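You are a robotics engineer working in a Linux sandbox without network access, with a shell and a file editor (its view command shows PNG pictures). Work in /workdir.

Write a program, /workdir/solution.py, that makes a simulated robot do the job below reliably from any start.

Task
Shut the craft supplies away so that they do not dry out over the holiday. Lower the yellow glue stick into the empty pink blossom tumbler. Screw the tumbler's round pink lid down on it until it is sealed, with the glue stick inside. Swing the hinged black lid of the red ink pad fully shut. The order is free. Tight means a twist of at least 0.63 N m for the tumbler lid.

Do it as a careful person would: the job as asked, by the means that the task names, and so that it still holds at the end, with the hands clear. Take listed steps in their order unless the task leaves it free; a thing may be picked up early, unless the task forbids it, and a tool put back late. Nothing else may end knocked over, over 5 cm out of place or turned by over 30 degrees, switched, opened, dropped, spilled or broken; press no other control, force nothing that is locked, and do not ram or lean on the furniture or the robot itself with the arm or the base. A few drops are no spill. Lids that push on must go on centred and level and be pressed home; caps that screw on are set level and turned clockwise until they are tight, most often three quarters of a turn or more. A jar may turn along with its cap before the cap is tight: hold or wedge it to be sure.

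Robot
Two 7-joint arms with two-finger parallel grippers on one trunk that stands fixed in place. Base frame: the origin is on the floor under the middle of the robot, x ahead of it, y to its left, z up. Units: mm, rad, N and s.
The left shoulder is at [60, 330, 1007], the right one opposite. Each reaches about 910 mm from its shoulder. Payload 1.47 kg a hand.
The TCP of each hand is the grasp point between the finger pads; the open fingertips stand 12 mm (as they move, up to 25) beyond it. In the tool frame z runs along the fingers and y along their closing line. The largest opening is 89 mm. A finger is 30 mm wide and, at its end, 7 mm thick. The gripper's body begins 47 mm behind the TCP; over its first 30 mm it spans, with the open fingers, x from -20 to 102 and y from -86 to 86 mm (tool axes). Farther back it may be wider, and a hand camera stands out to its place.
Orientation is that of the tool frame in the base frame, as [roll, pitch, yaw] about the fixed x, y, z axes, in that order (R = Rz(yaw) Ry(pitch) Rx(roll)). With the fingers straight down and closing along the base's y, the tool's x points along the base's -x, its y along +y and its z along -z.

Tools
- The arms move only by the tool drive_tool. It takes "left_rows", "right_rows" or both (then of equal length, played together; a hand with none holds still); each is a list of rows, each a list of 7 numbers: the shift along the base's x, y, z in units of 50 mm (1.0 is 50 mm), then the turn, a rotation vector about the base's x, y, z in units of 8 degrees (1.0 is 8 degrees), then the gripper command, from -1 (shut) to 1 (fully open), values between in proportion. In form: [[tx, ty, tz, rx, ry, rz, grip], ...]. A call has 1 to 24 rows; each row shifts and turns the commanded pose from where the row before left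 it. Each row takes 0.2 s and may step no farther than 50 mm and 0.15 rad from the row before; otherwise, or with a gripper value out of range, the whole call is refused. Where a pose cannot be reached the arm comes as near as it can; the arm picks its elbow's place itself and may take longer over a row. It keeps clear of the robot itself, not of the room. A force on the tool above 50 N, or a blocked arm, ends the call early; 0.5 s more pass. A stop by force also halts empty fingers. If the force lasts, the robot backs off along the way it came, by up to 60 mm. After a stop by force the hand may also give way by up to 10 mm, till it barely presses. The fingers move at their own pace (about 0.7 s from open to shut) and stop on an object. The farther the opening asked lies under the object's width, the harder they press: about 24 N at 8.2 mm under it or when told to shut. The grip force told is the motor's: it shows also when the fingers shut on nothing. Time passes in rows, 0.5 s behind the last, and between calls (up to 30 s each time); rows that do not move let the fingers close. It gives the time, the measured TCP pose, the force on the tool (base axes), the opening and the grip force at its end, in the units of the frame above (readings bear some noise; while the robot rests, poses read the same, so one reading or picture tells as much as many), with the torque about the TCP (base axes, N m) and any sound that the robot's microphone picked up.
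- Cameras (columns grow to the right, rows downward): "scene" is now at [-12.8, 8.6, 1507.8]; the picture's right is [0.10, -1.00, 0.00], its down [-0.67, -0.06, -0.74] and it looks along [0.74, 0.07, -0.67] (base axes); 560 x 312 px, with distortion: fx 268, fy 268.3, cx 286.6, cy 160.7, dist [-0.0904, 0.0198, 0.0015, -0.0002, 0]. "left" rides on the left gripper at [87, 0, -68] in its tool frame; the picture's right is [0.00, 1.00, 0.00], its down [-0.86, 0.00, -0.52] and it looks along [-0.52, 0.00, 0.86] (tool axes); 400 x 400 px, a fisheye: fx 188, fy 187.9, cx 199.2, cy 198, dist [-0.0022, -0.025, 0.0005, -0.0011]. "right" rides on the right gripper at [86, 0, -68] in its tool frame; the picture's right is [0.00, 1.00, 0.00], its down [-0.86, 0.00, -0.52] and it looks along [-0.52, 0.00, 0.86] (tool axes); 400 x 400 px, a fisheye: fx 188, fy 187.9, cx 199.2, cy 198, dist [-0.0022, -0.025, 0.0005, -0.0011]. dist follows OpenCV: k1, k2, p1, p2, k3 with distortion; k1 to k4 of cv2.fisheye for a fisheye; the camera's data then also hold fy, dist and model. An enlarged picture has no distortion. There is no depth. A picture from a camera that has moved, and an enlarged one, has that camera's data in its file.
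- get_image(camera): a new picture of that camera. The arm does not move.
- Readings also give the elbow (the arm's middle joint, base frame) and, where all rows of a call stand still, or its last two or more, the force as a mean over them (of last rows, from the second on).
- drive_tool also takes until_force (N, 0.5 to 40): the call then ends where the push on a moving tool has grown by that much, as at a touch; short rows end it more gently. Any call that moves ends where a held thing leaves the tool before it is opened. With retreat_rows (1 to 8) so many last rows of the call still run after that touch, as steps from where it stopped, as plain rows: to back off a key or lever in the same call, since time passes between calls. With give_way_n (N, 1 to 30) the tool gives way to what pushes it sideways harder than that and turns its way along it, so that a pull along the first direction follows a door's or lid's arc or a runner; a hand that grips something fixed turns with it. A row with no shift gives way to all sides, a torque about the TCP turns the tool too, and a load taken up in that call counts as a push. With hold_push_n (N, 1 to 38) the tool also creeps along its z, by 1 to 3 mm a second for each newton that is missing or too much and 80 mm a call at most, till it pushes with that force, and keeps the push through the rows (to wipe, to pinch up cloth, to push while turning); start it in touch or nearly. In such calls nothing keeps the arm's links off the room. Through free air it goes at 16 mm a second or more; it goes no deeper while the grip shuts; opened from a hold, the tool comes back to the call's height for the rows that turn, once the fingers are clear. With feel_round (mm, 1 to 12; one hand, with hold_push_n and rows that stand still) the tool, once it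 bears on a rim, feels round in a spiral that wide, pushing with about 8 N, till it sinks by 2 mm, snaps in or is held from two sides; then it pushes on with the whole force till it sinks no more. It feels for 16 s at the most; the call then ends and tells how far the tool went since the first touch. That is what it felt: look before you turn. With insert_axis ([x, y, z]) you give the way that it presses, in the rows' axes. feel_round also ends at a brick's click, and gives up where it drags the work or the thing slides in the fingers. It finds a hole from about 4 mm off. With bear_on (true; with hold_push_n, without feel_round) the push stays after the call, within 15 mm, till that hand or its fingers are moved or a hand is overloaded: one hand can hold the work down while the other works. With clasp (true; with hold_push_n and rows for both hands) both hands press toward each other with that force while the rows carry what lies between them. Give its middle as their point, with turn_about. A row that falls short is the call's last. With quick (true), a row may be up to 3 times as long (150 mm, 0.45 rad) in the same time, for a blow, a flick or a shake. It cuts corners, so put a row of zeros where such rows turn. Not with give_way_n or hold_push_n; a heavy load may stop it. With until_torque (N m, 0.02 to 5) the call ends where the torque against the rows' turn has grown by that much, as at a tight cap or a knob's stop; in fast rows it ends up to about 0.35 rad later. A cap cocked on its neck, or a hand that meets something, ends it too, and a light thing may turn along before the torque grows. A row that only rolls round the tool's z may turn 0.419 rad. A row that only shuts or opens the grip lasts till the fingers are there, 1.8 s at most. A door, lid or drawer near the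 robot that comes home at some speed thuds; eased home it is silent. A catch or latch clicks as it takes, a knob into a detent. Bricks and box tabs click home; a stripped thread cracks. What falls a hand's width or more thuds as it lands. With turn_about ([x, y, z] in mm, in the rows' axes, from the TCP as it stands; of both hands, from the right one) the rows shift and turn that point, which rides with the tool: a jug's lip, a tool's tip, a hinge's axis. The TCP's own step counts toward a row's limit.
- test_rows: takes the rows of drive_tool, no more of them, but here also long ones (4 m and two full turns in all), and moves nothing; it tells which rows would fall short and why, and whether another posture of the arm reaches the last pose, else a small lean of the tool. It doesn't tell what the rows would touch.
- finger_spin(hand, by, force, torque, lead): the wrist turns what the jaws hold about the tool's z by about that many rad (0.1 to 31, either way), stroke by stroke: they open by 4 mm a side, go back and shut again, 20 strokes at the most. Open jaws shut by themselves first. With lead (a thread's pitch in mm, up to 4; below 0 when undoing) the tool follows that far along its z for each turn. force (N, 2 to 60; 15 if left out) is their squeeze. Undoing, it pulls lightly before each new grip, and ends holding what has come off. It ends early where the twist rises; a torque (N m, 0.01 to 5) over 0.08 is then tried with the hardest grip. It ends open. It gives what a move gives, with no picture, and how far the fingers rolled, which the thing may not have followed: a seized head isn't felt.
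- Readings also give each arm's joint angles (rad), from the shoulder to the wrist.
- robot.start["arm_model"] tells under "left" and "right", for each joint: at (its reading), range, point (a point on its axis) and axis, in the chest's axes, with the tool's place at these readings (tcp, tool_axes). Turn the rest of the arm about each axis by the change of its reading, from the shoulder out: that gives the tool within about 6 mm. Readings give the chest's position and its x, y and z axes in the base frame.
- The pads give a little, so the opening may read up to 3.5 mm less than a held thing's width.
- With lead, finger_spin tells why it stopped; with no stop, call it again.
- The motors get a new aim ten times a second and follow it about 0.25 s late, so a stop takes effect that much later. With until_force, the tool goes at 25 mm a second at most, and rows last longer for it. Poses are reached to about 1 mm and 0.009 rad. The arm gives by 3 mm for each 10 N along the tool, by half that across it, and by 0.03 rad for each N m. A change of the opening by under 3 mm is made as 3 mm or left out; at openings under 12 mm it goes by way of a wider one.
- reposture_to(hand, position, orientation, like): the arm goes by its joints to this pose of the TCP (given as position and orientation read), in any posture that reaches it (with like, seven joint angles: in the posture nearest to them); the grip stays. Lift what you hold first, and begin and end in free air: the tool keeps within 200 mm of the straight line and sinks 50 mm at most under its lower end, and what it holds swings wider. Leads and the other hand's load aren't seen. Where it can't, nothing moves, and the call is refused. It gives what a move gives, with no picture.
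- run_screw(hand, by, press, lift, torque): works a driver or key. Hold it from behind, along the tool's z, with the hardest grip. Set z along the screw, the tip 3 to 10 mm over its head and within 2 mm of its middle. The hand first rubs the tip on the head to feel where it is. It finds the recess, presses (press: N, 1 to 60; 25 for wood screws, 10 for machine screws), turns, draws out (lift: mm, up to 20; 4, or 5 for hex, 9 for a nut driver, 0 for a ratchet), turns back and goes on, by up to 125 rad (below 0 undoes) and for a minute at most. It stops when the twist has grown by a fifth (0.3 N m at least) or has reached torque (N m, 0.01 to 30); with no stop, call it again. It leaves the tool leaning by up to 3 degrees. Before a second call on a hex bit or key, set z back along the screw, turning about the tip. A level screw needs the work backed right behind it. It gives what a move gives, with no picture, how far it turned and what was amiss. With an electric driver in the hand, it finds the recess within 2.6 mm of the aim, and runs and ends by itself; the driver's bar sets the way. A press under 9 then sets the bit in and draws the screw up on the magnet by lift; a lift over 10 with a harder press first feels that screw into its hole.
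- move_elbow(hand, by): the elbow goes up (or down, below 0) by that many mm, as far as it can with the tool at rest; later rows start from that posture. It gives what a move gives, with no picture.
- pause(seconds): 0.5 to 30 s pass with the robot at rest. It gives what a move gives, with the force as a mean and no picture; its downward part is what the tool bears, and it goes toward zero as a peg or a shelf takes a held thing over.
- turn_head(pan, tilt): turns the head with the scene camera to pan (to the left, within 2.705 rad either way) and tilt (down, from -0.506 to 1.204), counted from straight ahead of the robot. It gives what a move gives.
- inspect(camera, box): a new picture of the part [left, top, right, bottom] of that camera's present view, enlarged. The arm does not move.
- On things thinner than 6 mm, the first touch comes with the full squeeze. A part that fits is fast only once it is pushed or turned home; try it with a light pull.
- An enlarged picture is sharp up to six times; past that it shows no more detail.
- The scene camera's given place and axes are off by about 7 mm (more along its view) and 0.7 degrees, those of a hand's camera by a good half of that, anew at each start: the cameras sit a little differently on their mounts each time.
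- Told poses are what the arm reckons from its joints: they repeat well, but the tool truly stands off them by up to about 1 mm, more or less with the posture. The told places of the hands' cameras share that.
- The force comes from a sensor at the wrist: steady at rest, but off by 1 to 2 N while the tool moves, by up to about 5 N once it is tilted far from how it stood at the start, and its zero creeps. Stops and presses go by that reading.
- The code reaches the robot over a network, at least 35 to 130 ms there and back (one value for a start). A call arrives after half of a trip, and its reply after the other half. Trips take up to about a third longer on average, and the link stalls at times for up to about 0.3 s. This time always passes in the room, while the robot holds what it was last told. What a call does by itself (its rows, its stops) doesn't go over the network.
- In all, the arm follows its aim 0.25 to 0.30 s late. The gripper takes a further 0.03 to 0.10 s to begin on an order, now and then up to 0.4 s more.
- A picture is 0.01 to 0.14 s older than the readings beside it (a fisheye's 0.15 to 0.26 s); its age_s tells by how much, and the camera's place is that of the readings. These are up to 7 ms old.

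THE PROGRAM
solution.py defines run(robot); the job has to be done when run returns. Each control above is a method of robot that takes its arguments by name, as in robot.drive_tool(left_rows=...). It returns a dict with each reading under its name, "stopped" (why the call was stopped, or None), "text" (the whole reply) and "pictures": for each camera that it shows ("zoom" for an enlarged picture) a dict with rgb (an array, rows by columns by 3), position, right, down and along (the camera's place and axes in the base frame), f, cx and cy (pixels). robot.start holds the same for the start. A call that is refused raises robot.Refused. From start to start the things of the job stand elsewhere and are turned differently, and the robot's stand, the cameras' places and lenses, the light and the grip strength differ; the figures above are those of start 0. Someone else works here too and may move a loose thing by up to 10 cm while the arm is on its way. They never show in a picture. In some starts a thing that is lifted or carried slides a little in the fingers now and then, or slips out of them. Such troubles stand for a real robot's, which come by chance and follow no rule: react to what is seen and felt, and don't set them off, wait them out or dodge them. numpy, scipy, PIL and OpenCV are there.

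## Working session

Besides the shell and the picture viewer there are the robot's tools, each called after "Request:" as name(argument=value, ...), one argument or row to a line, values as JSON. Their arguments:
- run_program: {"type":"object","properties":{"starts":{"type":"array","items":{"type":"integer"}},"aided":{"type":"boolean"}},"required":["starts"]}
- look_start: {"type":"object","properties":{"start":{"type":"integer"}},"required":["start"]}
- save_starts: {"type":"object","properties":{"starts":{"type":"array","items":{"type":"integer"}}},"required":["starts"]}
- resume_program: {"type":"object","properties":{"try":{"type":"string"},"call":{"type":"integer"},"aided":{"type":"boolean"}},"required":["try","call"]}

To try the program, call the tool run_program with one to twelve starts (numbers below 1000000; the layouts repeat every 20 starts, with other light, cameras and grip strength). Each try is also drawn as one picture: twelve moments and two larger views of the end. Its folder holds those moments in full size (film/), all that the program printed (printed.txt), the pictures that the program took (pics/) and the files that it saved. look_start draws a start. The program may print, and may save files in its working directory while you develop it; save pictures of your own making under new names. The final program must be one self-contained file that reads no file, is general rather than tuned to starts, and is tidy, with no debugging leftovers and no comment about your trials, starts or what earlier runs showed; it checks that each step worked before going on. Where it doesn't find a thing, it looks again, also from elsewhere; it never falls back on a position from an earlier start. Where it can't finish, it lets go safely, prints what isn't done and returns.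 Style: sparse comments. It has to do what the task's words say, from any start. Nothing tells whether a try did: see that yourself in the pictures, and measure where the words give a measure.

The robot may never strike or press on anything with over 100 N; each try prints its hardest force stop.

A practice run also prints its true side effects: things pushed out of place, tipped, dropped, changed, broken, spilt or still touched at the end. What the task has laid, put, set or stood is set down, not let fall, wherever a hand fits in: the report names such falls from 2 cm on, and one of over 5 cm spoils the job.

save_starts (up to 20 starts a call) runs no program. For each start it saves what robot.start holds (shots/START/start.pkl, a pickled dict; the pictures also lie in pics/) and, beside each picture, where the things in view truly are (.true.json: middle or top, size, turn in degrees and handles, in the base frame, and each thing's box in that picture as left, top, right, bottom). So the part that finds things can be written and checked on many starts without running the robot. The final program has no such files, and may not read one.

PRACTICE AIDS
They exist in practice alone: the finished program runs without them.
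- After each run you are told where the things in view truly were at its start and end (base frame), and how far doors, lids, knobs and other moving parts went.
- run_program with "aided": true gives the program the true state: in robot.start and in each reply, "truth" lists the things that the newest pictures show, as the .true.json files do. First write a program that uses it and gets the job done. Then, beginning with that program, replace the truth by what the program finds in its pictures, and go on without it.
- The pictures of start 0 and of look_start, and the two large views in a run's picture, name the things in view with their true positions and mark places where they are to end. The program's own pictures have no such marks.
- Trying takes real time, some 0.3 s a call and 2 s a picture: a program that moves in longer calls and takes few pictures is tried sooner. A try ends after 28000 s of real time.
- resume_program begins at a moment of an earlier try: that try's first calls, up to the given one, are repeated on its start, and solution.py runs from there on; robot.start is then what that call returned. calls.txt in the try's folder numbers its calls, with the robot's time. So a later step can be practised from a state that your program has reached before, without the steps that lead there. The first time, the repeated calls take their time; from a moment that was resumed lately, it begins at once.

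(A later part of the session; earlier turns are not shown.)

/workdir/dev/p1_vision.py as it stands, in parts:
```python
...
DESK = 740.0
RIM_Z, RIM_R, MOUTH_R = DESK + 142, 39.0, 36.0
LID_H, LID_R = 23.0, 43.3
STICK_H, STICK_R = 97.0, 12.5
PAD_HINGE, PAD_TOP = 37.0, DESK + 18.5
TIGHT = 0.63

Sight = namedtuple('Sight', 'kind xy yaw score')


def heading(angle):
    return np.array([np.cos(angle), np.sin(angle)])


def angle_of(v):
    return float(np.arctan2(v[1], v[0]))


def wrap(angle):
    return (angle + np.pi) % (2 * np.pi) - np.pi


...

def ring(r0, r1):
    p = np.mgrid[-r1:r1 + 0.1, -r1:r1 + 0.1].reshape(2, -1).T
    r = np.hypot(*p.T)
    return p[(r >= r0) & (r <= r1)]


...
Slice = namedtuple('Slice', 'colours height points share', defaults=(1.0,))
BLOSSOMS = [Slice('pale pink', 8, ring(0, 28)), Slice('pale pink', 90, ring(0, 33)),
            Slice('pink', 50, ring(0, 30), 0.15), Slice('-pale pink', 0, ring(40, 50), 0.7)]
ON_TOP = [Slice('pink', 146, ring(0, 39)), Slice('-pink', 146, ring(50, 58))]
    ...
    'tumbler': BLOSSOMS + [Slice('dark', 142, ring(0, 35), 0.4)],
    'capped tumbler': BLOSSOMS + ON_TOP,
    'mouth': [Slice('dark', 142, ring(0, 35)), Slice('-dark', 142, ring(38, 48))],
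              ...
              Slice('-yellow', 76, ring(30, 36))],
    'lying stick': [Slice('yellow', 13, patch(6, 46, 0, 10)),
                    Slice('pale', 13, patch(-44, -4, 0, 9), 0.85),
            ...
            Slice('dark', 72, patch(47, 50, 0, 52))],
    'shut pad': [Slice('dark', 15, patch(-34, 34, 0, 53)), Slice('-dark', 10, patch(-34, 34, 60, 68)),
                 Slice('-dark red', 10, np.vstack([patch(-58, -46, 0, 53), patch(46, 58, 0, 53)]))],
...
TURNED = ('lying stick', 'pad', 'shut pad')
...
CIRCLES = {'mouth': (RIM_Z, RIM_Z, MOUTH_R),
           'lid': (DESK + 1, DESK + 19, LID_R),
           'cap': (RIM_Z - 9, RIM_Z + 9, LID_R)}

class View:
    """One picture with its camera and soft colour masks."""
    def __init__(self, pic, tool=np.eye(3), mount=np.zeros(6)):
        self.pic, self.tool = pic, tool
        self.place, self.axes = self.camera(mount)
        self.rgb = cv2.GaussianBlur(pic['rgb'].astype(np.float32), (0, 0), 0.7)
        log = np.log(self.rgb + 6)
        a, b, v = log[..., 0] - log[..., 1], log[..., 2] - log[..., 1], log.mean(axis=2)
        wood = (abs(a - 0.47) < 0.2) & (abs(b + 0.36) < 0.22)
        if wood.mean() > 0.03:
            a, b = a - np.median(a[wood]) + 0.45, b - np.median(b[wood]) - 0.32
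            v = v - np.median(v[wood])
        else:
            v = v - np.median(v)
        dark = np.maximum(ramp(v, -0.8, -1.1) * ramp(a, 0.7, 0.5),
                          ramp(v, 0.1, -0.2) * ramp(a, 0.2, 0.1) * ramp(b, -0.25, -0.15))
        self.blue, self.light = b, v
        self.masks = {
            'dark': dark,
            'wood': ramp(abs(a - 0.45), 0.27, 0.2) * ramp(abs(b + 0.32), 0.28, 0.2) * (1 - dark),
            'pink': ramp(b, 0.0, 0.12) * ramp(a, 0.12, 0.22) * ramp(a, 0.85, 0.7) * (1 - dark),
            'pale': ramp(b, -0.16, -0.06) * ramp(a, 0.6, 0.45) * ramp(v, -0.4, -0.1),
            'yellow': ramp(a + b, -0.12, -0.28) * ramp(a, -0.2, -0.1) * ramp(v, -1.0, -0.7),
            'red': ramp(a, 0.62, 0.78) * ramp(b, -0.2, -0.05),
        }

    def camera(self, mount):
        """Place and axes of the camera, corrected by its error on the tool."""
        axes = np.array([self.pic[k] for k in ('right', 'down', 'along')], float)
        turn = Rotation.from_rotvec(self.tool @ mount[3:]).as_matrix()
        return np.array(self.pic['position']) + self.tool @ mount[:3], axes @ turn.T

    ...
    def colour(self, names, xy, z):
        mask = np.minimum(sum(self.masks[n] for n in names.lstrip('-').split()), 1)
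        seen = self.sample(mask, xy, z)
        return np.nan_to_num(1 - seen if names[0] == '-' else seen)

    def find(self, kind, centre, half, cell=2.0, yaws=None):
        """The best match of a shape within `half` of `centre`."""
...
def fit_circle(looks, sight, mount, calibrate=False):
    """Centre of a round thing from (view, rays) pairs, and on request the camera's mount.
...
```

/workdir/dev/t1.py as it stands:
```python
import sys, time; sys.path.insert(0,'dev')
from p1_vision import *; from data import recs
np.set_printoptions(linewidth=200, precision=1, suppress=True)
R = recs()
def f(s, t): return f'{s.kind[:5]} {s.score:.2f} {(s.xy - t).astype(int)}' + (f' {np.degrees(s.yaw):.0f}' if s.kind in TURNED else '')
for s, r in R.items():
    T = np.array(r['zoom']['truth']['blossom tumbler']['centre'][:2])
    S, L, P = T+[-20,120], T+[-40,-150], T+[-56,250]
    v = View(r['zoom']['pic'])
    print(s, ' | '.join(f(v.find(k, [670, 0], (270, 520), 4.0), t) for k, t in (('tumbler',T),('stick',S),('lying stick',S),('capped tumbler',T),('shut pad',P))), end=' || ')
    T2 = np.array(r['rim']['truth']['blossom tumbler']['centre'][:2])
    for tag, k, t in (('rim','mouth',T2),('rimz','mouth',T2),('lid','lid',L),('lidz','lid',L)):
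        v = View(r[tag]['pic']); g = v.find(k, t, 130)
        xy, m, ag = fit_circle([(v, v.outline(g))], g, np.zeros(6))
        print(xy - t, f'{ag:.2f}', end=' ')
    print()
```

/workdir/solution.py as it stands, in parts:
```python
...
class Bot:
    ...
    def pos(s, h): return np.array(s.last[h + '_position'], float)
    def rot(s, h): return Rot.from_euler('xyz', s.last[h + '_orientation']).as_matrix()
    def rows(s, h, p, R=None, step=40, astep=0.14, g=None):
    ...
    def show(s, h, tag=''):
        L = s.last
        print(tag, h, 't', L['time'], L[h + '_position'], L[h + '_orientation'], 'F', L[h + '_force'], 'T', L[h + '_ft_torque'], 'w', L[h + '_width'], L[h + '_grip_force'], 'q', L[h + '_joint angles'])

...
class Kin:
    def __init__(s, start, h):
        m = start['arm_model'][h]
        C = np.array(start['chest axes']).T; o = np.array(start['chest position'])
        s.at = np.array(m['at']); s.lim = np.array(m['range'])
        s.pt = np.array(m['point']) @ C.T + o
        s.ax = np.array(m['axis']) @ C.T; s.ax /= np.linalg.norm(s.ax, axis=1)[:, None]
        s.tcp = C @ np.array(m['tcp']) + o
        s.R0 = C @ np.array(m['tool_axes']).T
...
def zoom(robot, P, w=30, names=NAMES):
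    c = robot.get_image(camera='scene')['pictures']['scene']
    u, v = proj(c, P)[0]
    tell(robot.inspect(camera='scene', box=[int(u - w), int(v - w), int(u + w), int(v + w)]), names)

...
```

```bash
cd /workdir && python3 - <<'EOF'
s = open('dev/p1_vision.py').read()
s = s.replace("LID_H, LID_R = 23.0, 43.3", "LID_H, LID_R = 23.0, 42.8")
s = s.replace("'lid': (DESK + 1, DESK + 19, LID_R)", "'lid': (DESK, DESK + 20, LID_R)").replace("'cap': (RIM_Z - 9, RIM_Z + 9, LID_R)", "'cap': (RIM_Z - 10, RIM_Z + 10, LID_R)")
s = s.replace("Slice('pale pink', 8, ring(0, 28)), Slice('pale pink', 90, ring(0, 33))", "Slice('pale pink', 4, ring(0, 32)), Slice('pale pink', 90, ring(0, 36))").replace("Slice('-pale pink', 0, ring(40, 50), 0.7)", "Slice('-pale pink', 0, ring(36, 46), 0.65)")
s = s.replace("""TIGHT = 0.63

Sight = namedtuple('Sight', 'kind xy yaw score')
""", """TIGHT = 0.63
WIDE = 88.8
TRAVEL_Z = 950.0
UP = np.array([0.0, 0.0, 1.0])

Sight = namedtuple('Sight', 'kind xy yaw score')
# yaw: where the hand camera points; lean: fingertips tipped that way; roll: about the fingers.
Pose = namedtuple('Pose', 'p yaw lean roll', defaults=(0.0,))


class Trouble(Exception):
    \"\"\"A step didn't go as it should and has to be begun again.\"\"\"
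""")
s = s.replace("""def ring(r0, r1):""", """def frame(pose):
    return Rotation.from_euler('ZYXZ'[:3], [pose.yaw, -pose.lean, np.pi]).as_matrix() @ \\
        Rotation.from_rotvec(pose.roll * UP).as_matrix()


def moved(pose, by):
    return pose._replace(p=pose.p + by)


def backed(pose, by):
    return moved(pose, -by * frame(pose)[:, 2])


def at_height(pose, z):
    return pose._replace(p=np.r_[pose.p[:2], z])


def ring(r0, r1):""".replace("'ZYXZ'[:3]", "'ZYX'"))
open('dev/p1_vision.py','w').write(s)
EOF
cat > dev/p2_arm.py <<'EOF'


class Arm:
    """One arm: its commanded pose, its checked moves and its camera."""

    def __init__(self, robot, name):
        self.robot, self.name, self.reply = robot, name, robot.start
        self.side = 1 if name == 'left' else -1
        self.shoulder = np.array(robot.start['chest position']) + [60, 330 * self.side, 0]
        self.ready = Pose(np.array([620.0, 400 * self.side, 1080]), 0.0, 0.0)
        self.pose, self.opening = None, WIDE
        self.reach = 714.0
        self.mount = None
        self.taken_at = None

    def read(self, key):
        return np.array(self.reply[f'{self.name}_{key}'], float)

    def bearing(self, p):
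        return angle_of(p[:2] - self.shoulder[:2])

    def distance(self, xy):
        return np.linalg.norm(xy - self.shoulder[:2], axis=-1)

    def reaches(self, *poses):
        wrists = (pose.p - frame(pose)[:, 2] * [215, 215, 273] for pose in poses)
        return all(330 < np.linalg.norm(w - self.shoulder) < self.reach for w in wrists)

    def view(self, close=False):
        if close:
            pic = self.robot.inspect(camera=self.name, box=[80, 80, 320, 320])['pictures']['zoom']
        else:
            pic = self.robot.get_image(camera=self.name)['pictures'][self.name]
        return View(pic, frame(self.pose), np.zeros(6) if self.mount is None else self.mount)

    def row(self, shift=np.zeros(3), turn=np.zeros(3)):
        grip = min(1.0, 2 * self.opening / WIDE - 1)
        return [float(v) for v in (*shift / 50, *turn / np.radians(8), grip)]

    def rows(self, start, end, step):
        a, b = (np.r_[pose.p, pose[1:]] for pose in (start, end))
        change = abs(b - a)
        only_roll = change[:3].max() < 1e-6 and change[3:5].max() < 1e-6
        n = int(max(np.linalg.norm(change[:3]) / step, change[3:].sum() / (0.4 if only_roll else 0.14))) + 1
        poses = [Pose(v[:3], *v[3:]) for v in np.linspace(a, b, n + 1)]
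        return [self.row(q.p - p.p, Rotation.from_matrix(frame(q) @ frame(p).T).as_rotvec())
                for p, q in zip(poses, poses[1:])]

    def play(self, rows, **options):
        """Run rows; tell why they were stopped, if they were."""
        for i in range(0, len(rows), 24):
            self.reply = self.robot.drive_tool(**{f'{self.name}_rows': rows[i:i + 24]}, **options)
            if self.reply['stopped']:
                break
        return self.reply['stopped']

    def resync(self):
        """Take the measured pose as the commanded one, keeping the present roll."""
        actual = Rotation.from_euler('xyz', self.read('orientation')).as_matrix()
        x, y, z = (actual @ Rotation.from_rotvec(-self.pose.roll * UP).as_matrix()).T
        p = self.read('position')
        yaw = self.bearing(p) + wrap(angle_of(y) + np.pi / 2 - self.bearing(p))
        self.pose = Pose(p, yaw, float(np.arctan2(x[2], -z[2])), self.pose.roll)

    def move(self, *poses, step=48.0):
        """Go through poses in free air, and make sure of arriving."""
        rows = []
        for start, end in zip((self.pose,) + poses, poses):
            rows += self.rows(start, end, step) + [self.row()]
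        stopped = self.play(rows)
        self.pose = poses[-1]
        if stopped:
            self.resync()
            raise Trouble(stopped.split(';')[0])
        if np.linalg.norm(self.read('position') - self.pose.p) > 5:
            self.reach -= 6
            self.resync()
            raise Trouble(f'the {self.name} hand fell short')

    def touch(self, pose, force):
        """Go straight to a pose until something is felt; tell the way that was left."""
        start = self.pose
        stopped = self.play(self.rows(start, pose, 20.0), until_force=force)
        if not stopped:
            self.pose = pose
            return 0.0
        if 'as much as was asked' not in stopped:
            self.resync()
            raise Trouble(stopped.split(';')[0])
        way = (pose.p - start.p) / np.linalg.norm(pose.p - start.p)
        left = max(float((pose.p - self.read('position')) @ way), 0.01)
        self.pose = moved(pose, -left * way)
        return left

    def fingers(self, opening):
        self.opening = opening
        self.play([self.row()])
        return float(self.read('width'))

    def rest(self):
        """Stand still for a steady reading of force and torque."""
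        self.play([self.row()] * 2)
        return self.read('force'), self.read('ft_torque')

    def reposture(self, pose, like):
        self.reply = self.robot.reposture_to(
            hand=self.name, position=[float(v) for v in pose.p],
            orientation=[np.pi, -float(pose.lean), float(pose.yaw)], like=like)
        self.pose = pose
        if self.reply['stopped']:
            self.resync()
            raise Trouble(self.reply['stopped'].split(';')[0])

    def park(self):
        """Draw the empty hand out, lift it and take it to its place at the side."""
        if self.pose is self.ready:
            return
        if self.pose is not None:
            level = self.pose.lean > 1.3
            top = 1050 if level else TRAVEL_Z
            if self.pose.p[2] < top - 5:
                out = backed(self.pose, 110 if level else 65)
                self.play(self.rows(self.pose, out, 25.0) + self.rows(out, at_height(out, top), 48.0))
                self.resync()
            if not level:
                self.opening = WIDE
                self.play(self.rows(self.pose, self.ready, 48.0))
        posture = [-0.1, 0.32, -0.03, 1.31, 0.0, 1.52, -0.13]
        astray = np.linalg.norm(self.read('position') - self.ready.p) > 5
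        if astray or abs(self.read('joint angles') - posture).max() > 0.6:
            self.reposture(self.ready, posture)
        self.pose = self.ready
EOF
cat > dev/p3_job.py <<'EOF'


Grasp = namedtuple('Grasp', 'arm pose opening')
WIDTHS = {'tumbler': 77.0, 'lid': 86.5, 'stick': 25.0, 'lying stick': 25.0}
BULK = {'tumbler': (RIM_R, RIM_Z), 'capped tumbler': (44, RIM_Z + 13), 'lid': (44, DESK + LID_H),
        'stick': (13, DESK + STICK_H), 'lying stick': (48, DESK + 25),
        'pad': (70, DESK + 80), 'shut pad': (60, PAD_TOP)}
STICKS, PADS = ('stick', 'lying stick'), ('pad', 'shut pad')
LEANS = np.arange(0, 0.86, 0.05)
HOVER = 65.0
SEEN = 0.35


def clearance(pose, opening, things):
    """Least gap between the hand, taken as balls, and the things, taken as posts."""
    half = opening / 2
    balls = np.array([(0, s * y, z, r) for s in (1, -1) for y, z, r in
                      ((half + 3, 8, 14), (half + 8, -16, 16), (half + 22, -45, 21))]
                     + [(0, 0, -85, 45), (78, 0, -80, 28), (0, 0, -140, 50), (0, 0, -200, 50),
                        (0, 0, -260, 75)])
    centres = pose.p + balls[:, :3] @ frame(pose).T
    gaps = [100.0]
    for thing in things:
        radius, top = BULK[thing.kind]
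        aside = np.linalg.norm(centres[:, :2] - thing.xy, axis=1) - radius
        gaps.append((np.hypot(np.maximum(aside, 0), np.maximum(centres[:, 2] - top, 0)) - balls[:, 3]).min())
    return min(gaps)


def pose_with(point, offset, yaw, lean):
    """The pose that puts a point of the tool (`offset`, tool axes) on `point`."""
    pose = Pose(np.array(point, float), yaw, lean)
    return moved(pose, -frame(pose) @ offset)


def corner_pose(xy, z, yaw, lean):
    """The pose with the lower corner of the nearly shut fingertips over xy at height z."""
    return pose_with([*xy, z], [-15 if lean > 0.01 else 0, 0, 24.5], yaw, lean)


def grasps(arm, sight):
    """Ways for one arm to take a thing, as (cost, pose, opening)."""
    ahead = arm.bearing(sight.xy)
    if sight.kind == 'lying stick':
        yaw = ahead + wrap(2 * (sight.yaw - ahead)) / 2
        if abs(yaw - ahead) < 1.1:
            yield abs(yaw - ahead), corner_pose(sight.xy - 30 * heading(yaw), DESK + 3, yaw, 0.96), 46.0
        return
    height, offset, opening = {'tumbler': (RIM_Z - 20, 0, WIDE), 'lid': (DESK + 20, 0, WIDE),
                               'stick': (DESK + STICK_H - 11, 13, 56.0)}[sight.kind]
    for turn in np.arange(-2.4, 2.41, 0.3):
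        for lean in LEANS[:1 if abs(turn) > 1.0 else None]:
            z = height + (4 * lean if sight.kind != 'stick' else 0)
            yield lean + 0.1 * abs(turn), pose_with([*sight.xy, z], [0, 0, offset], ahead + turn, lean), opening


class Job:
    def __init__(self, robot):
        self.robot = robot
        self.right, self.left = Arm(robot, 'right'), Arm(robot, 'left')
        self.arms = (self.right, self.left)
        self.skew = np.zeros(2)
        self.scene, self.things, self.pad_yaw = None, {}, None

    # Seeing

    def scene_view(self, pan=0.0, tilt=0.85):
        self.robot.turn_head(pan=pan, tilt=tilt)
        pic = self.robot.start['pictures']['scene']
        rows, columns = pic['rgb'].shape[:2]
        box = np.array([pic['cx'], pic['cy']] * 2) + pic['f'] * np.array([-0.52, -0.29, 0.52, 0.29])
        box = [int(v) for v in np.clip(box, 0, [columns, rows] * 2)]
        zoom = self.robot.inspect(camera='scene', box=box)['pictures']['zoom']
        return View(zoom, mount=np.r_[self.skew, np.zeros(4)])

    def other_views(self):
        for arm in self.arms:
            yield arm.view()
        for pan, tilt in ((0.3, 0.95), (-0.3, 0.95), (0.0, 0.7)):
            yield self.scene_view(pan, tilt)
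        for arm in self.arms:
            arm.move(Pose(np.array([600.0, 80 * arm.side, 1020]), -0.3 * arm.side, 0.35))
            view = arm.view()
            arm.park()
            yield view

    @staticmethod
    def spot(view, kinds):
        """The first of these kinds that shows anywhere within reach."""
        for kind in kinds:
            sight = view.find(kind, np.array([660.0, 0]), (300, 520), 4.0)
            if sight.score > SEEN:
                return sight
        return None

    def survey(self):
        for arm in self.arms:
            arm.park()
        self.scene = self.scene_view()
        self.things = {'tumbler': self.spot(self.scene, ('capped tumbler', 'tumbler')),
                       'stick': self.spot(self.scene, STICKS), 'pad': self.spot(self.scene, ('pad',))}
        tumbler = self.things['tumbler']
        capped = tumbler and tumbler.kind == 'capped tumbler'
        self.things['lid'] = None if capped else self.spot(self.scene, ('lid',))

    def need(self, name, kinds):
        """The rough place of a thing, looking from elsewhere if the survey missed it."""
        if self.things.get(name) is None:
            self.things[name] = next(filter(None, (self.spot(v, kinds) for v in self.other_views())), None)
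        if self.things[name] is None:
            raise Trouble(f'the {name} is nowhere to be seen')
        return self.things[name]

    def others(self, name):
        return [t for n, t in self.things.items() if t and n != name]

    def look(self, arm, near, close=False):
        """Find a thing again in a hand's camera, round ones to the millimetre."""
        kinds = {'tumbler': ('mouth',), 'capped tumbler': ('cap',)}.get(near.kind, (near.kind,))
        view = arm.view(close)
        found = [view.find(kind, near.xy, 30 if close else 130)
                 for kind in (STICKS if near.kind in STICKS else kinds)]
        sight = max(found, key=lambda s: s.score)
        if sight.score < SEEN:
            raise Trouble(f'the {near.kind} is not where it was seen')
        if sight.kind in CIRCLES:
            xy, _, agree = fit_circle([(view, view.outline(sight))], sight, view.mount)
            if agree < 0.4:
                raise Trouble(f'the outline of the {near.kind} is unclear')
            return near._replace(xy=xy)
        return sight

    def calibrate(self, arm, tumbler):
        """Learn how the camera sits on the hand by rolling it over the tumbler."""
        base, looks = arm.pose, []
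        for roll in (1.5, -1.5, 0.0):
            arm.move(base._replace(roll=roll))
            view = arm.view(close=True)
            sight = view.find('mouth' if tumbler.kind == 'tumbler' else 'cap', tumbler.xy, 30)
            looks.append((view, view.outline(sight)))
        _, mount, agree = fit_circle(looks, sight, np.zeros(6), calibrate=True)
        if agree < 0.5 or np.linalg.norm(mount[:3]) > 18:
            raise Trouble('the views of the tumbler disagree')
        arm.mount = mount

    def close_in(self, name, plan):
        """Hover over a thing until two looks agree on its place; `plan` gives the grasp for a sight."""
        rough = self.things[name]
        grasp = plan(rough, self.arms)
        arm = grasp.arm
        arm.opening = grasp.opening
        high = at_height(backed(grasp.pose, HOVER), TRAVEL_Z)
        arm.move(at_height(arm.pose, max(arm.pose.p[2], TRAVEL_Z)), high)
        sight = self.things[name] = self.look(arm, rough)
        off = sight.xy - rough.xy
        if sight.kind == rough.kind and np.linalg.norm(off) > 25:
            self.skew += off if np.linalg.norm(off) < 50 else 0
            raise Trouble(f'the {name} is not where it was seen')
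        if sight.kind != rough.kind:
            return self.close_in(name, plan)
        for _ in range(4):
            grasp = plan(sight, [arm])
            hover = backed(grasp.pose, HOVER)
            arm.move(at_height(hover, max(arm.pose.p[2], hover.p[2])), hover, step=35.0)
            if name == 'tumbler' and arm.mount is None:
                self.calibrate(arm, sight)
            last, sight = sight, self.look(arm, sight, close=name != 'pad')
            self.things[name] = sight
            if sight.kind == last.kind and np.linalg.norm(sight.xy - last.xy) < 4:
                return grasp._replace(pose=moved(grasp.pose, np.r_[sight.xy - last.xy, 0]))
        raise Trouble(f'the {name} does not stay in one place')

    # Handling

    def planner(self, name, then=lambda pose: (), ways=grasps):
        """Chooses the clearest grasp from which the poses `then(pose)` are in reach too."""
        def plan(sight, arms):
            best, least = None, np.inf
            for arm in arms:
                for cost, pose, opening in ways(arm, sight):
                    cost += 0.15 * (arm.mount is None and name in ('tumbler', 'lid')) + 0.02 * arm.side
                    hover = backed(pose, HOVER)
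                    if cost < least and arm.reaches(pose, at_height(hover, TRAVEL_Z), *then(pose)):
                        gap = min(clearance(p, opening, self.others(name)) for p in (pose, hover))
                        cost += 0.03 * max(0, 20 - gap)
                        if gap > -5 and cost < least:
                            best, least = Grasp(arm, pose, opening), cost
            if best is None:
                raise OutOfReach(f'no hand can get at the {name}')
            return best
        return plan

    def take(self, name, plan):
        arm, pose, opening = self.close_in(name, plan)
        arm.move(backed(pose, 45))
        if arm.touch(pose, 7.0) > 2.5:
            raise Trouble(f'the fingers met the {name} too early')
        if abs(arm.fingers(0.0) - WIDTHS[self.things[name].kind]) > 4:
            arm.fingers(opening)
            raise Trouble(f'the {name} is not between the fingers')
        arm.taken_at = Grasp(arm, arm.pose, opening)
        return arm

    @staticmethod
    def let_go(arm, opening):
        arm.fingers(opening)
        arm.taken_at = None

    def set_down(self, arm, pose):
        """Lower the held thing on to the desk, where the hand is at `pose`, and open."""
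        arm.move(at_height(pose, arm.pose.p[2]), step=20.0)
        if arm.pose.p[2] > pose.p[2] + 25:
            arm.move(moved(pose, 25 * UP))
        if not arm.touch(moved(pose, -6 * UP), 3.0):
            raise Trouble('there is nothing to set the thing down on')
        self.let_go(arm, arm.taken_at.opening)

    def free_place(self, name, radius, misfit):
        """A bare place on the desk near a thing, with a free way there and the least misfit."""
        thing = self.things[name]
        grid = np.moveaxis(np.mgrid[300:960:5.0, -450:450:5.0], 0, -1)
        bare = self.scene.colour('wood', grid, DESK)
        away = (thing.xy - self.scene.place[:2]) * (BULK[thing.kind][1] - DESK) / (self.scene.place[2] - RIM_Z)
        for share in (0, 0.5, 1):
            bare[np.linalg.norm(grid - thing.xy - share * away, axis=-1) < radius + 20] = 1
        # The desk's front shows below its edge, so the patch reaches further towards the robot.
        side = int(radius + 10) // 5
        bare = cv2.blur(bare, (2 * side + 1, 2 * side + 11), anchor=(side, side + 10))
        way = grid - thing.xy
        length = np.linalg.norm(way, axis=-1)
        cost = length + 10 * misfit(grid) + 4000 * np.maximum(0.98 - bare, 0)
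        for other in self.others(name):
            to = other.xy - thing.xy
            share = np.clip(way @ to / (length ** 2 + 1), 0, 1)
            gap = np.linalg.norm(to - share[..., None] * way, axis=-1)
            cost += 30 * np.maximum(min(radius + BULK[other.kind][0] + 15, np.linalg.norm(to)) - gap, 0)
        best = np.unravel_index(cost.argmin(), cost.shape)
        if bare[best] < 0.9:
            raise Trouble(f'there is no room for the {name}')
        return grid[best]

    def shift(self, name, place, ways=grasps, yaw=None):
        """Carry a thing just above the desk to another place."""
        def there(pose):
            return [moved(pose, np.r_[place - self.things[name].xy, 8])]

        arm = self.take(name, self.planner(name, there, ways))
        goal = moved(there(arm.pose)[0], -8 * UP)
        arm.move(moved(arm.pose, 8 * UP))
        self.set_down(arm, goal if yaw is None else goal._replace(yaw=yaw(arm)))

    def awkward(self, xy, spare=0.0):
        """By how many mm a tumbler at xy is too far, too near or too crowded to work on."""
        bounds = [(self.right.distance(xy), 490, 678), (self.left.distance(xy), 540, 830)]
        bounds += [(np.linalg.norm(xy - t.xy, axis=-1), BULK[t.kind][0] + 75, np.inf)
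                   for t in self.others('tumbler')]
        return sum(np.maximum(np.maximum(low - d, d - high) + spare, 0) for d, low, high in bounds)

    def ready_tumbler(self):
        """Have the tumbler where both hands can work on it, and measure it there."""
        self.need('tumbler', ('capped tumbler', 'tumbler'))
        if self.awkward(self.things['tumbler'].xy) > 0:
            place = self.free_place('tumbler', RIM_R, lambda xy: self.awkward(xy, 16))
            self.shift('tumbler', place)
            self.survey()
            self.need('tumbler', ('capped tumbler', 'tumbler'))
        return self.measure_tumbler(self.right)

    def measure_tumbler(self, arm):
        def over(arm, sight):
            return ((lean, Pose(np.r_[sight.xy, RIM_Z - 8], arm.bearing(sight.xy), lean), WIDE) for lean in LEANS)

        plan = self.planner('tumbler', ways=over)
        self.close_in('tumbler', lambda sight, _: plan(sight, [arm]))
        return self.things['tumbler']

    # The ink pad

    def shut_pad(self):
        def behind(arm, sight):
            ahead = arm.bearing(sight.xy)
            yaw = ahead + wrap(2 * (sight.yaw - ahead)) / 2
            for lean in LEANS[:None if np.cos(yaw - sight.yaw) > 0 else 1]:
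                yield lean, corner_pose(sight.xy - 10 * heading(sight.yaw), DESK + 50, yaw, lean), 36.0

        def tip_at(pose, along, z):
            return at_height(moved(pose, np.r_[(along + 10) * heading(self.things['pad'].yaw), 0]),
                             pose.p[2] + z - 50)

        def sweep(pose):
            start = PAD_HINGE + 32 + 32 * np.tan(pose.lean) + (15 if pose.lean < 0.01 else 0)
            return [tip_at(pose, start, 100), tip_at(pose, start, 50), tip_at(pose, -14, 50)]

        self.survey()
        if self.things['pad'] is None and self.shut_at is not None:
            self.things['pad'] = self.shut_at
        self.need('pad', ('pad',))
        arm, pose, _ = self.close_in('pad', self.planner('pad', sweep, behind))
        pad = self.things['pad']
        above, low, front = sweep(pose)
        if pad.kind == 'pad':
            arm.move(at_height(above, max(above.p[2], arm.pose.p[2])), above)
            if arm.touch(low, 5.0):
                raise Trouble('the fingers met the lid of the ink pad')
            self.shut_at = pad._replace(kind='shut pad')
        arm.move(front, step=12.0)
        for force in (8.0, 18.0, 28.0, 38.0):
            if not arm.touch(tip_at(pose, -14, 4), force):
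                raise Trouble('the lid of the ink pad was not under the fingers')
            if 'click' in arm.reply['text']:
                break
            arm.move(moved(arm.pose, 3 * UP))
        arm.move(backed(pose, HOVER))
        if arm.view().find('pad', pad.xy, 60).score > 0.1:
            raise Trouble('the ink pad is still open')

    # The glue stick

    def inside(self):
        """Whether the stick shows in the tumbler, seen from straight above."""
        arm, xy = self.right, self.things['tumbler'].xy
        over = pose_with([*xy, TRAVEL_Z], [86, 0, 0], arm.bearing(xy), 0.0)
        arm.opening = WIDE
        arm.move(at_height(arm.pose, max(arm.pose.p[2], TRAVEL_Z)), over)
        return arm.view().colour('yellow', (xy + ring(0, 33))[None], RIM_Z).mean() > 0.015

    def entry(self, arm, foot, axis):
        """The straightest pose with fingers and stick (tool axes) centred at the tumbler's mouth."""
        xy, tilt = self.things['tumbler'].xy, np.arctan2(axis[0], axis[2])
        outline = np.array([[-15, 0, 25], [15, 0, 25], [-15, 0, -24], [15, 0, -24],
                            foot - [STICK_R, 0, 0], foot + [STICK_R, 0, 0]])
        options = []
        for turn in np.arange(-2.4, 2.41, 0.3):
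            for lean in np.arange(-0.35, 0.46, 0.025):
                yaw = arm.bearing(xy) + turn
                points = outline @ frame(Pose(None, 0.0, lean)).T
                middle = (points[:, 0].max() + points[:, 0].min()) / 2
                pose = Pose(np.r_[xy - middle * heading(yaw), RIM_Z + 16 - points[-2:, 2].min()], yaw, lean)
                if np.ptp(points[:, 0]) < 60 and arm.reaches(pose):
                    options.append((max(abs(lean), abs(lean + tilt)) + 0.05 * abs(turn), pose))
        if not options:
            raise OutOfReach('the stick cannot be brought over the tumbler')
        return min(options, key=lambda o: o[0])[1]

    def stow_stick(self):
        self.survey()
        tumbler = self.ready_tumbler()
        if self.things['stick'] is None and self.inside():
            return
        self.right.move(at_height(self.right.pose, TRAVEL_Z))
        self.need('stick', STICKS)
        plan = self.planner('stick', lambda pose: [at_height(pose, RIM_Z + 115)])
        grasp = plan(self.things['stick'], self.arms)
        if grasp.arm is self.left:
            self.right.park()
        arm = self.take('stick', lambda sight, arms: plan(sight, [grasp.arm]))
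        stick, to_tool = self.things['stick'], frame(arm.pose).T
        if stick.kind == 'stick':
            foot, axis = np.r_[stick.xy, DESK], -UP
        else:
            axis = np.r_[heading(arm.pose.yaw), 0]
            foot = np.r_[stick.xy, DESK + STICK_R] + STICK_H / 2 * axis
        entry = self.entry(arm, to_tool @ (foot - arm.pose.p), to_tool @ axis)
        arm.move(at_height(arm.pose, entry.p[2]), entry)
        mouth = arm.view().find('mouth', tumbler.xy, 60)
        if mouth.score < 0.2 or np.linalg.norm(mouth.xy - tumbler.xy) > 12:
            raise Trouble('the tumbler is not under the stick')
        if arm.touch(moved(entry, -28 * UP), 4.0):
            raise Trouble('the stick met the rim')
        arm.move(at_height(entry, RIM_Z + 5))
        arm.touch(at_height(entry, RIM_Z - 40), 3.0)
        arm.move(moved(arm.pose, 2 * UP))
        self.let_go(arm, 30.0)
        arm.move(at_height(arm.pose, TRAVEL_Z), step=25.0)
        if arm is self.left:
            arm.park()
        if not self.inside():
            raise Trouble('the stick does not show in the tumbler')

    # The lid

    def lay_lid(self):
        tumbler = self.ready_tumbler()
        self.right.move(at_height(self.right.pose, TRAVEL_Z))
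        self.need('lid', ('lid',))

        def on_top(pose):
            return [at_height(pose, RIM_Z + 45), moved(pose, np.r_[tumbler.xy - self.things['lid'].xy, 165])]

        plan = self.planner('lid', on_top)
        chosen = plan(self.things['lid'], self.arms).arm
        if chosen is self.left:
            self.right.park()
            self.measure_tumbler(self.left)
        arm = self.take('lid', lambda sight, arms: plan(sight, [chosen]))
        lifted, over = on_top(arm.pose)
        arm.move(lifted, over)
        seat = moved(over, (RIM_Z - 10 - DESK - 165) * UP)
        left = arm.touch(moved(seat, -6 * UP), 5.0) - 6
        if abs(left) > 4:
            raise Trouble('the lid does not sit on the neck')
        self.let_go(arm, WIDE)

    def hold_tumbler(self, tumbler):
        arm = self.left
        options = [pose_with([*tumbler.xy, DESK + 57], [0, 0, 5], arm.bearing(tumbler.xy) + turn, np.pi / 2)
                   for turn in (0.35, 0.15, 0.55, 0.0)]
        others = self.others('tumbler')
        hold = max(options, key=lambda p: min(10, *(clearance(backed(p, d), WIDE, others) for d in (0, 55, 110))))
        arm.reposture(Pose(np.array([560.0, 150, 1050]), 0.1, np.pi / 2), [0.6, 0.5, 0.1, 1.9, -2.6, 1.2, 2.8])
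        out = backed(hold, 110)
        arm.move(at_height(out, 1000), out, backed(hold, 60), step=35.0)
        if arm.touch(hold, 4.0) > 3 or abs(arm.fingers(0.0) - 71) > 4:
            raise Trouble('the left hand did not get hold of the tumbler')

    def turn_lid(self, arm, zero):
        """Turn clockwise for one stroke; tell the angle turned and whether the lid has seated."""
        start = arm.pose.yaw
        n = int((start - arm.bearing(arm.pose.p) + 2.2) / 0.1)
        stopped = arm.play([arm.row(turn=-0.1 * UP)] * n, hold_push_n=6.0, until_torque=0.25)
        arm.resync()
        return start - arm.pose.yaw, bool(stopped)

    def screw_lid(self):
        tumbler = self.ready_tumbler()
        self.right.park()
        self.hold_tumbler(tumbler)
        arm = self.right
        xy = self.measure_tumbler(arm).xy
        back = arm.bearing(xy) + 2.6
        arm.move(Pose(np.r_[xy, RIM_Z + 40], back, 0.0))
        if arm.touch(at_height(arm.pose, RIM_Z + 9), 7.0) > 2.5:
            raise Trouble('the fingers met the lid too early')
        turned = 0.0
        for _ in range(5):
            zero = arm.rest()[1][2]
            if abs(arm.fingers(0.0) - WIDTHS['lid']) > 2.5:
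                raise Trouble('the lid is not between the fingers')
            angle, seated = self.turn_lid(arm, zero)
            turned += angle
            if seated:
                break
            arm.fingers(WIDE)
            arm.move(arm.pose._replace(roll=arm.pose.yaw - back))
            arm.pose = Pose(arm.pose.p, back, 0.0)
        else:
            raise Trouble('the lid turns without getting tight')
        twist = 0.0
        while twist < 0.88 and arm.pose.yaw - arm.bearing(xy) > -2.85:
            arm.move(arm.pose._replace(yaw=arm.pose.yaw - (0.06 if twist < 0.55 else 0.03)))
            twist = max(twist, arm.rest()[1][2] - zero)
        arm.fingers(WIDE)
        print(f'lid turned {np.degrees(turned):.0f} degrees, tightened with {twist:.2f} N m')
        if twist < TIGHT + 0.05:
            raise Trouble('the lid is not tight')

    def seal(self):
        self.survey()
        if self.need('tumbler', ('capped tumbler', 'tumbler')).kind == 'tumbler':
            self.lay_lid()
            self.survey()
            if self.need('tumbler', ('capped tumbler', 'tumbler')).kind == 'tumbler':
                raise Trouble('the lid is not on the tumbler')
        self.screw_lid()

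    # The whole job

    def clear_hands(self):
        """Put back whatever is held, let go and park."""
        for arm in self.arms:
            if arm.taken_at and arm.read('width') > 15:
                self.set_down(arm, arm.taken_at.pose)
            if arm.opening < 15:
                self.let_go(arm, arm.taken_at.opening if arm.taken_at else WIDE)
            arm.park()

    def attempt(self, step, tries=7):
        for _ in range(tries):
            try:
                step()
                self.clear_hands()
                return True
            except (Trouble, self.robot.Refused) as trouble:
                print(f'{step.__name__}: {trouble}')
                self.clear_hands()
        return False


def run(robot):
    job = Job(robot)
    job.shut_at = None
    done = {'shutting the ink pad': job.attempt(job.shut_pad),
            'stowing the glue stick': job.attempt(job.stow_stick)}
    done['sealing the tumbler'] = done['stowing the glue stick'] and job.attempt(job.seal)
    missing = [name for name, ok in done.items() if not ok]
    print('Not done: ' + ', '.join(missing) if missing else 'All done.')
EOF
python3 - <<'EOF'
s = open('/workdir/dev/p1_vision.py').read()
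s = s.replace('''begun again."""
''', '''begun again."""


class OutOfReach(Trouble):
    """No pose of a hand suits the thing where it is."""
''')
s = s.replace("        self.pic, self.tool = pic, tool\n", "        self.pic, self.tool, self.mount = pic, tool, mount\n")
open('/workdir/dev/p1_vision.py','w').write(s)
EOF
cat > dev/trace.py <<'EOF'


_run = run
def run(robot):
    import builtins, traceback, time
    np.set_printoptions(precision=1, suppress=True, linewidth=200)
    out = open('log.txt', 'w'); known = {}; clock = [0.0]
    def log(*a): builtins.print(f'{clock[0]:6.1f}', *a, file=out, flush=True)
    globals()['LOG'] = log; globals()['KNOWN'] = known
    def pr(*a): log('PRINT', *a); builtins.print(*a)
    globals()['print'] = pr
    def note(r):
        for t in r.get('truth', []): known[t['name']] = t
        if 'time' in r: clock[0] = r['time']
    class Tap:
        Refused = robot.Refused; start = robot.start; n = 0
        def __getattr__(s, name):
            def call(**k):
                r = getattr(robot, name)(**k); note(r); Tap.n += 1
                if name in ('drive_tool', 'reposture_to'):
                    h = k.get('hand') or ('left' if 'left_rows' in k else 'right')
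                    opts = {a: b for a, b in k.items() if a in ('until_force', 'until_torque', 'hold_push_n')}
                    heard = [l for l in r['text'].split('\n') if 'heard' in l]
                    log(f'  #{Tap.n} {h[0]}', name[:4], len(k.get(h + '_rows', [])), opts or '', r[h + '_position'], np.round(r[h + '_orientation'], 2).tolist(), 'F', r[h + '_force'], 'Tz', r[h + '_ft_torque'][2], 'w', r[h + '_width'], r[h + '_grip_force'], 'q', np.array(r[h + '_joint angles']), (r['stopped'] or '')[:400 if 'asked' not in (r['stopped'] or '') else 18], *heard)
                return r
            return call
    TN = {'tumbler': 'blossom tumbler', 'capped tumbler': 'blossom tumbler', 'lid': 'tumbler lid', 'stick': 'glue stick', 'lying stick': 'glue stick', 'pad': 'ink pad', 'shut pad': 'ink pad'}
    def fmt(s):
        if s is None: return 'None'
        t = known.get(TN.get(s.kind))
        return f'{s.kind} {s.xy} s={s.score:.2f}' + (f' yaw={np.degrees(s.yaw):.0f}' if s.kind in TURNED else '') + (f' err={s.xy - t["centre"][:2]}' if t else '')
    def wrapm(cls, name, after):
        f = getattr(cls, name)
        def g(self, *a, **k):
            r = f(self, *a, **k); after(self, r, *a, **k); return r
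        g.__name__ = name
        setattr(cls, name, g)
    wrapm(Job, 'look', lambda j, r, arm, near, close=False: log('look', arm.name, 'close' if close else 'high', fmt(r)))
    wrapm(Job, 'survey', lambda j, r: log('survey', ' | '.join(fmt(t) for t in j.things.values()), 'skew', j.skew, 'padlid', known.get('ink pad lid', {}).get('now'), 'truelid', [known.get('tumbler lid', {}).get(k) for k in ('centre', 'tilt')], 'truestick', [known.get('glue stick', {}).get(k) for k in ('centre', 'tilt')]))
    wrapm(Job, 'calibrate', lambda j, r, arm, t: log('mount', arm.name, arm.mount * [1, 1, 1, 57, 57, 57]))
    wrapm(Job, 'free_place', lambda j, r, *a: log('place', a[0], r))
    wrapm(Job, 'close_in', lambda j, r, name, plan: log('grasp', name, r.arm.name, r.pose.p, f'yaw {r.pose.yaw:.2f} lean {r.pose.lean:.2f}'))
    fc = fit_circle
    def fit(looks, sight, mount, calibrate=False):
        r = fc(looks, sight, mount, calibrate); log('   fit', sight.kind, f'score {sight.score:.2f} agree {r[2]:.2f}', r[0]); return r
    globals()['fit_circle'] = fit
    note(robot.start); tap = Tap()
    try:
        if 'PRELUDE' in globals(): PRELUDE(tap)
        globals().get('MAIN', _run)(tap)
    except Exception:
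        log(traceback.format_exc()); raise
    log('END', 'cpu', round(time.process_time(), 1))
EOF
cat > dev/build.sh <<'EOF'
#!/bin/bash
# usage: build.sh [extra files...]
cd /workdir && cat dev/p1_vision.py dev/p2_arm.py dev/p3_job.py "$@" > solution.py && python3 -c "import ast;ast.parse(open('solution.py').read())" && wc -l solution.py
EOF
chmod +x dev/build.sh; dev/build.sh dev/trace.py; python3 dev/t1.py | cut -c1-60
```

```text
922 solution.py
0 tumbl 0.95 [-16  -4] | stick 0.80 [-12  -8] | lying 0.75 [
3 tumbl 0.82 [-30   2] | stick 0.89 [-18   2] | lying 0.81 [
11 tumbl 0.95 [0 6] | stick 0.76 [4 6] | lying 0.65 [46  8] 
14 tumbl 0.70 [ 8 -4] | stick 0.89 [16 -4] | lying 0.84 [52 
21 tumbl 0.93 [-24   6] | stick 0.76 [-16   2] | lying 0.69 
28 tumbl 0.92 [ -6 -10] | stick 0.79 [ 2 -6] | lying 0.69 [4
38 tumbl 0.75 [-4 -2] | stick 0.90 [ 4 -6] | lying 0.81 [36 
47 tumbl 0.81 [ -8 -10] | stick 0.88 [  0 -14] | lying 0.79 
52 tumbl 0.91 [18  8] | stick 0.81 [26 12] | lying 0.66 [64 
66 tumbl 0.83 [0 2] | stick 0.91 [12  2] | lying 0.67 [52  6
```

Request:
run_program(
  starts=[5],
  aided=true,
)

```text
start 5: the program ran to its end; ended at 137 s after 97 calls; force stops 0; side effects: none; picture: runs/014_start5/film.png
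truly, at the start (base frame, mm): glue stick middle [620.0, 20.0, 788.0], turned -90.0 degrees; tumbler top [640.0, -100.0, 744.0], turned -90.0 degrees; blossom tumbler middle [640.0, -100.0, 811.0], turned -90.0 degrees; ink pad lid middle [634.0, 150.0, 784.0], turned to 100.6 degrees (shut 0.0, open 180.0); tumbler lid middle [600.0, -250.0, 751.0], turned -90.0 degrees
truly, at the end (base frame, mm): glue stick middle [544.0, -72.0, 792.0], turned -98.0 degrees; tumbler top [544.0, -72.0, 744.0], turned -81.0 degrees; blossom tumbler middle [544.0, -72.0, 811.0], turned -81.0 degrees; ink pad lid middle [585.0, 149.0, 755.0], turned to -0.0 degrees (shut 0.0, open 180.0); tumbler lid middle [600.0, -250.0, 751.0], turned -90.0 degrees; brown gel pen tip middle [771.0, -346.0, 746.0], slid to -0.0 (shut 0.0, open 4.0); pale pink highlighter cap middle [794.0, -329.0, 745.0], turned -82.0 degrees; rose highlighter cap middle [791.0, -314.0, 746.0], turned -83.0 degrees; coral felt pen cap middle [795.0, -295.0, 746.0], turned -87.0 degrees; blue wave pen middle [828.0, -349.0, 745.0], turned -84.0 degrees; blossom notebook middle [834.0, -446.0, 747.0], turned -81.0 degrees; brown gel pen middle [830.0, -337.0, 745.0], turned -81.0 degrees; raised right page middle [855.0, -577.0, 786.0], its own corners [[742.0, -533.0, 753.0], [764.0, -658.0, 802.0], [966.0, -627.0, 802.0], [948.0, -501.0, 753.0]], 96% lying open; lilac puffy sticker middle [765.0, 208.0, 741.0], turned -90.0 degrees; rose puffy sticker middle [795.0, 232.0, 741.0], turned -90.0 degrees; pale pink highlighter middle [850.0, -322.0, 745.0], turned -82.0 degrees
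truly, parts that move: ink pad lid turns from 0 (shut) to 180 (open) degrees: 100.6 at the start, -0 to 100.6 on the way, -0 at the end; left desk drawer slides from 0 (shut) to 330 (open) mm: 0 at the start, 0 to 0 on the way, 0 at the end; brown gel pen tip slides from 0 (shut) to 4 (open) mm: -0 at the start, -0 to -0 on the way, -0 at the end; kitchen scale tare button slides from 0 (shut) to 2 (open) mm: -0 at the start, -0 to -0 on the way, -0 at the end
stow_stick: the views of the tumbler disagree
seal: the outline of the tumbler is unclear
seal: the outline of the tumbler is unclear
seal: the outline of the tumbler is unclear
seal: the outline of the tumbler is unclear
seal: the outline of the tumbler is unclear
seal: the outline of the tumbler is unclear
seal: the outline of the tumbler is unclear
Not done: sealing the tumbler
```

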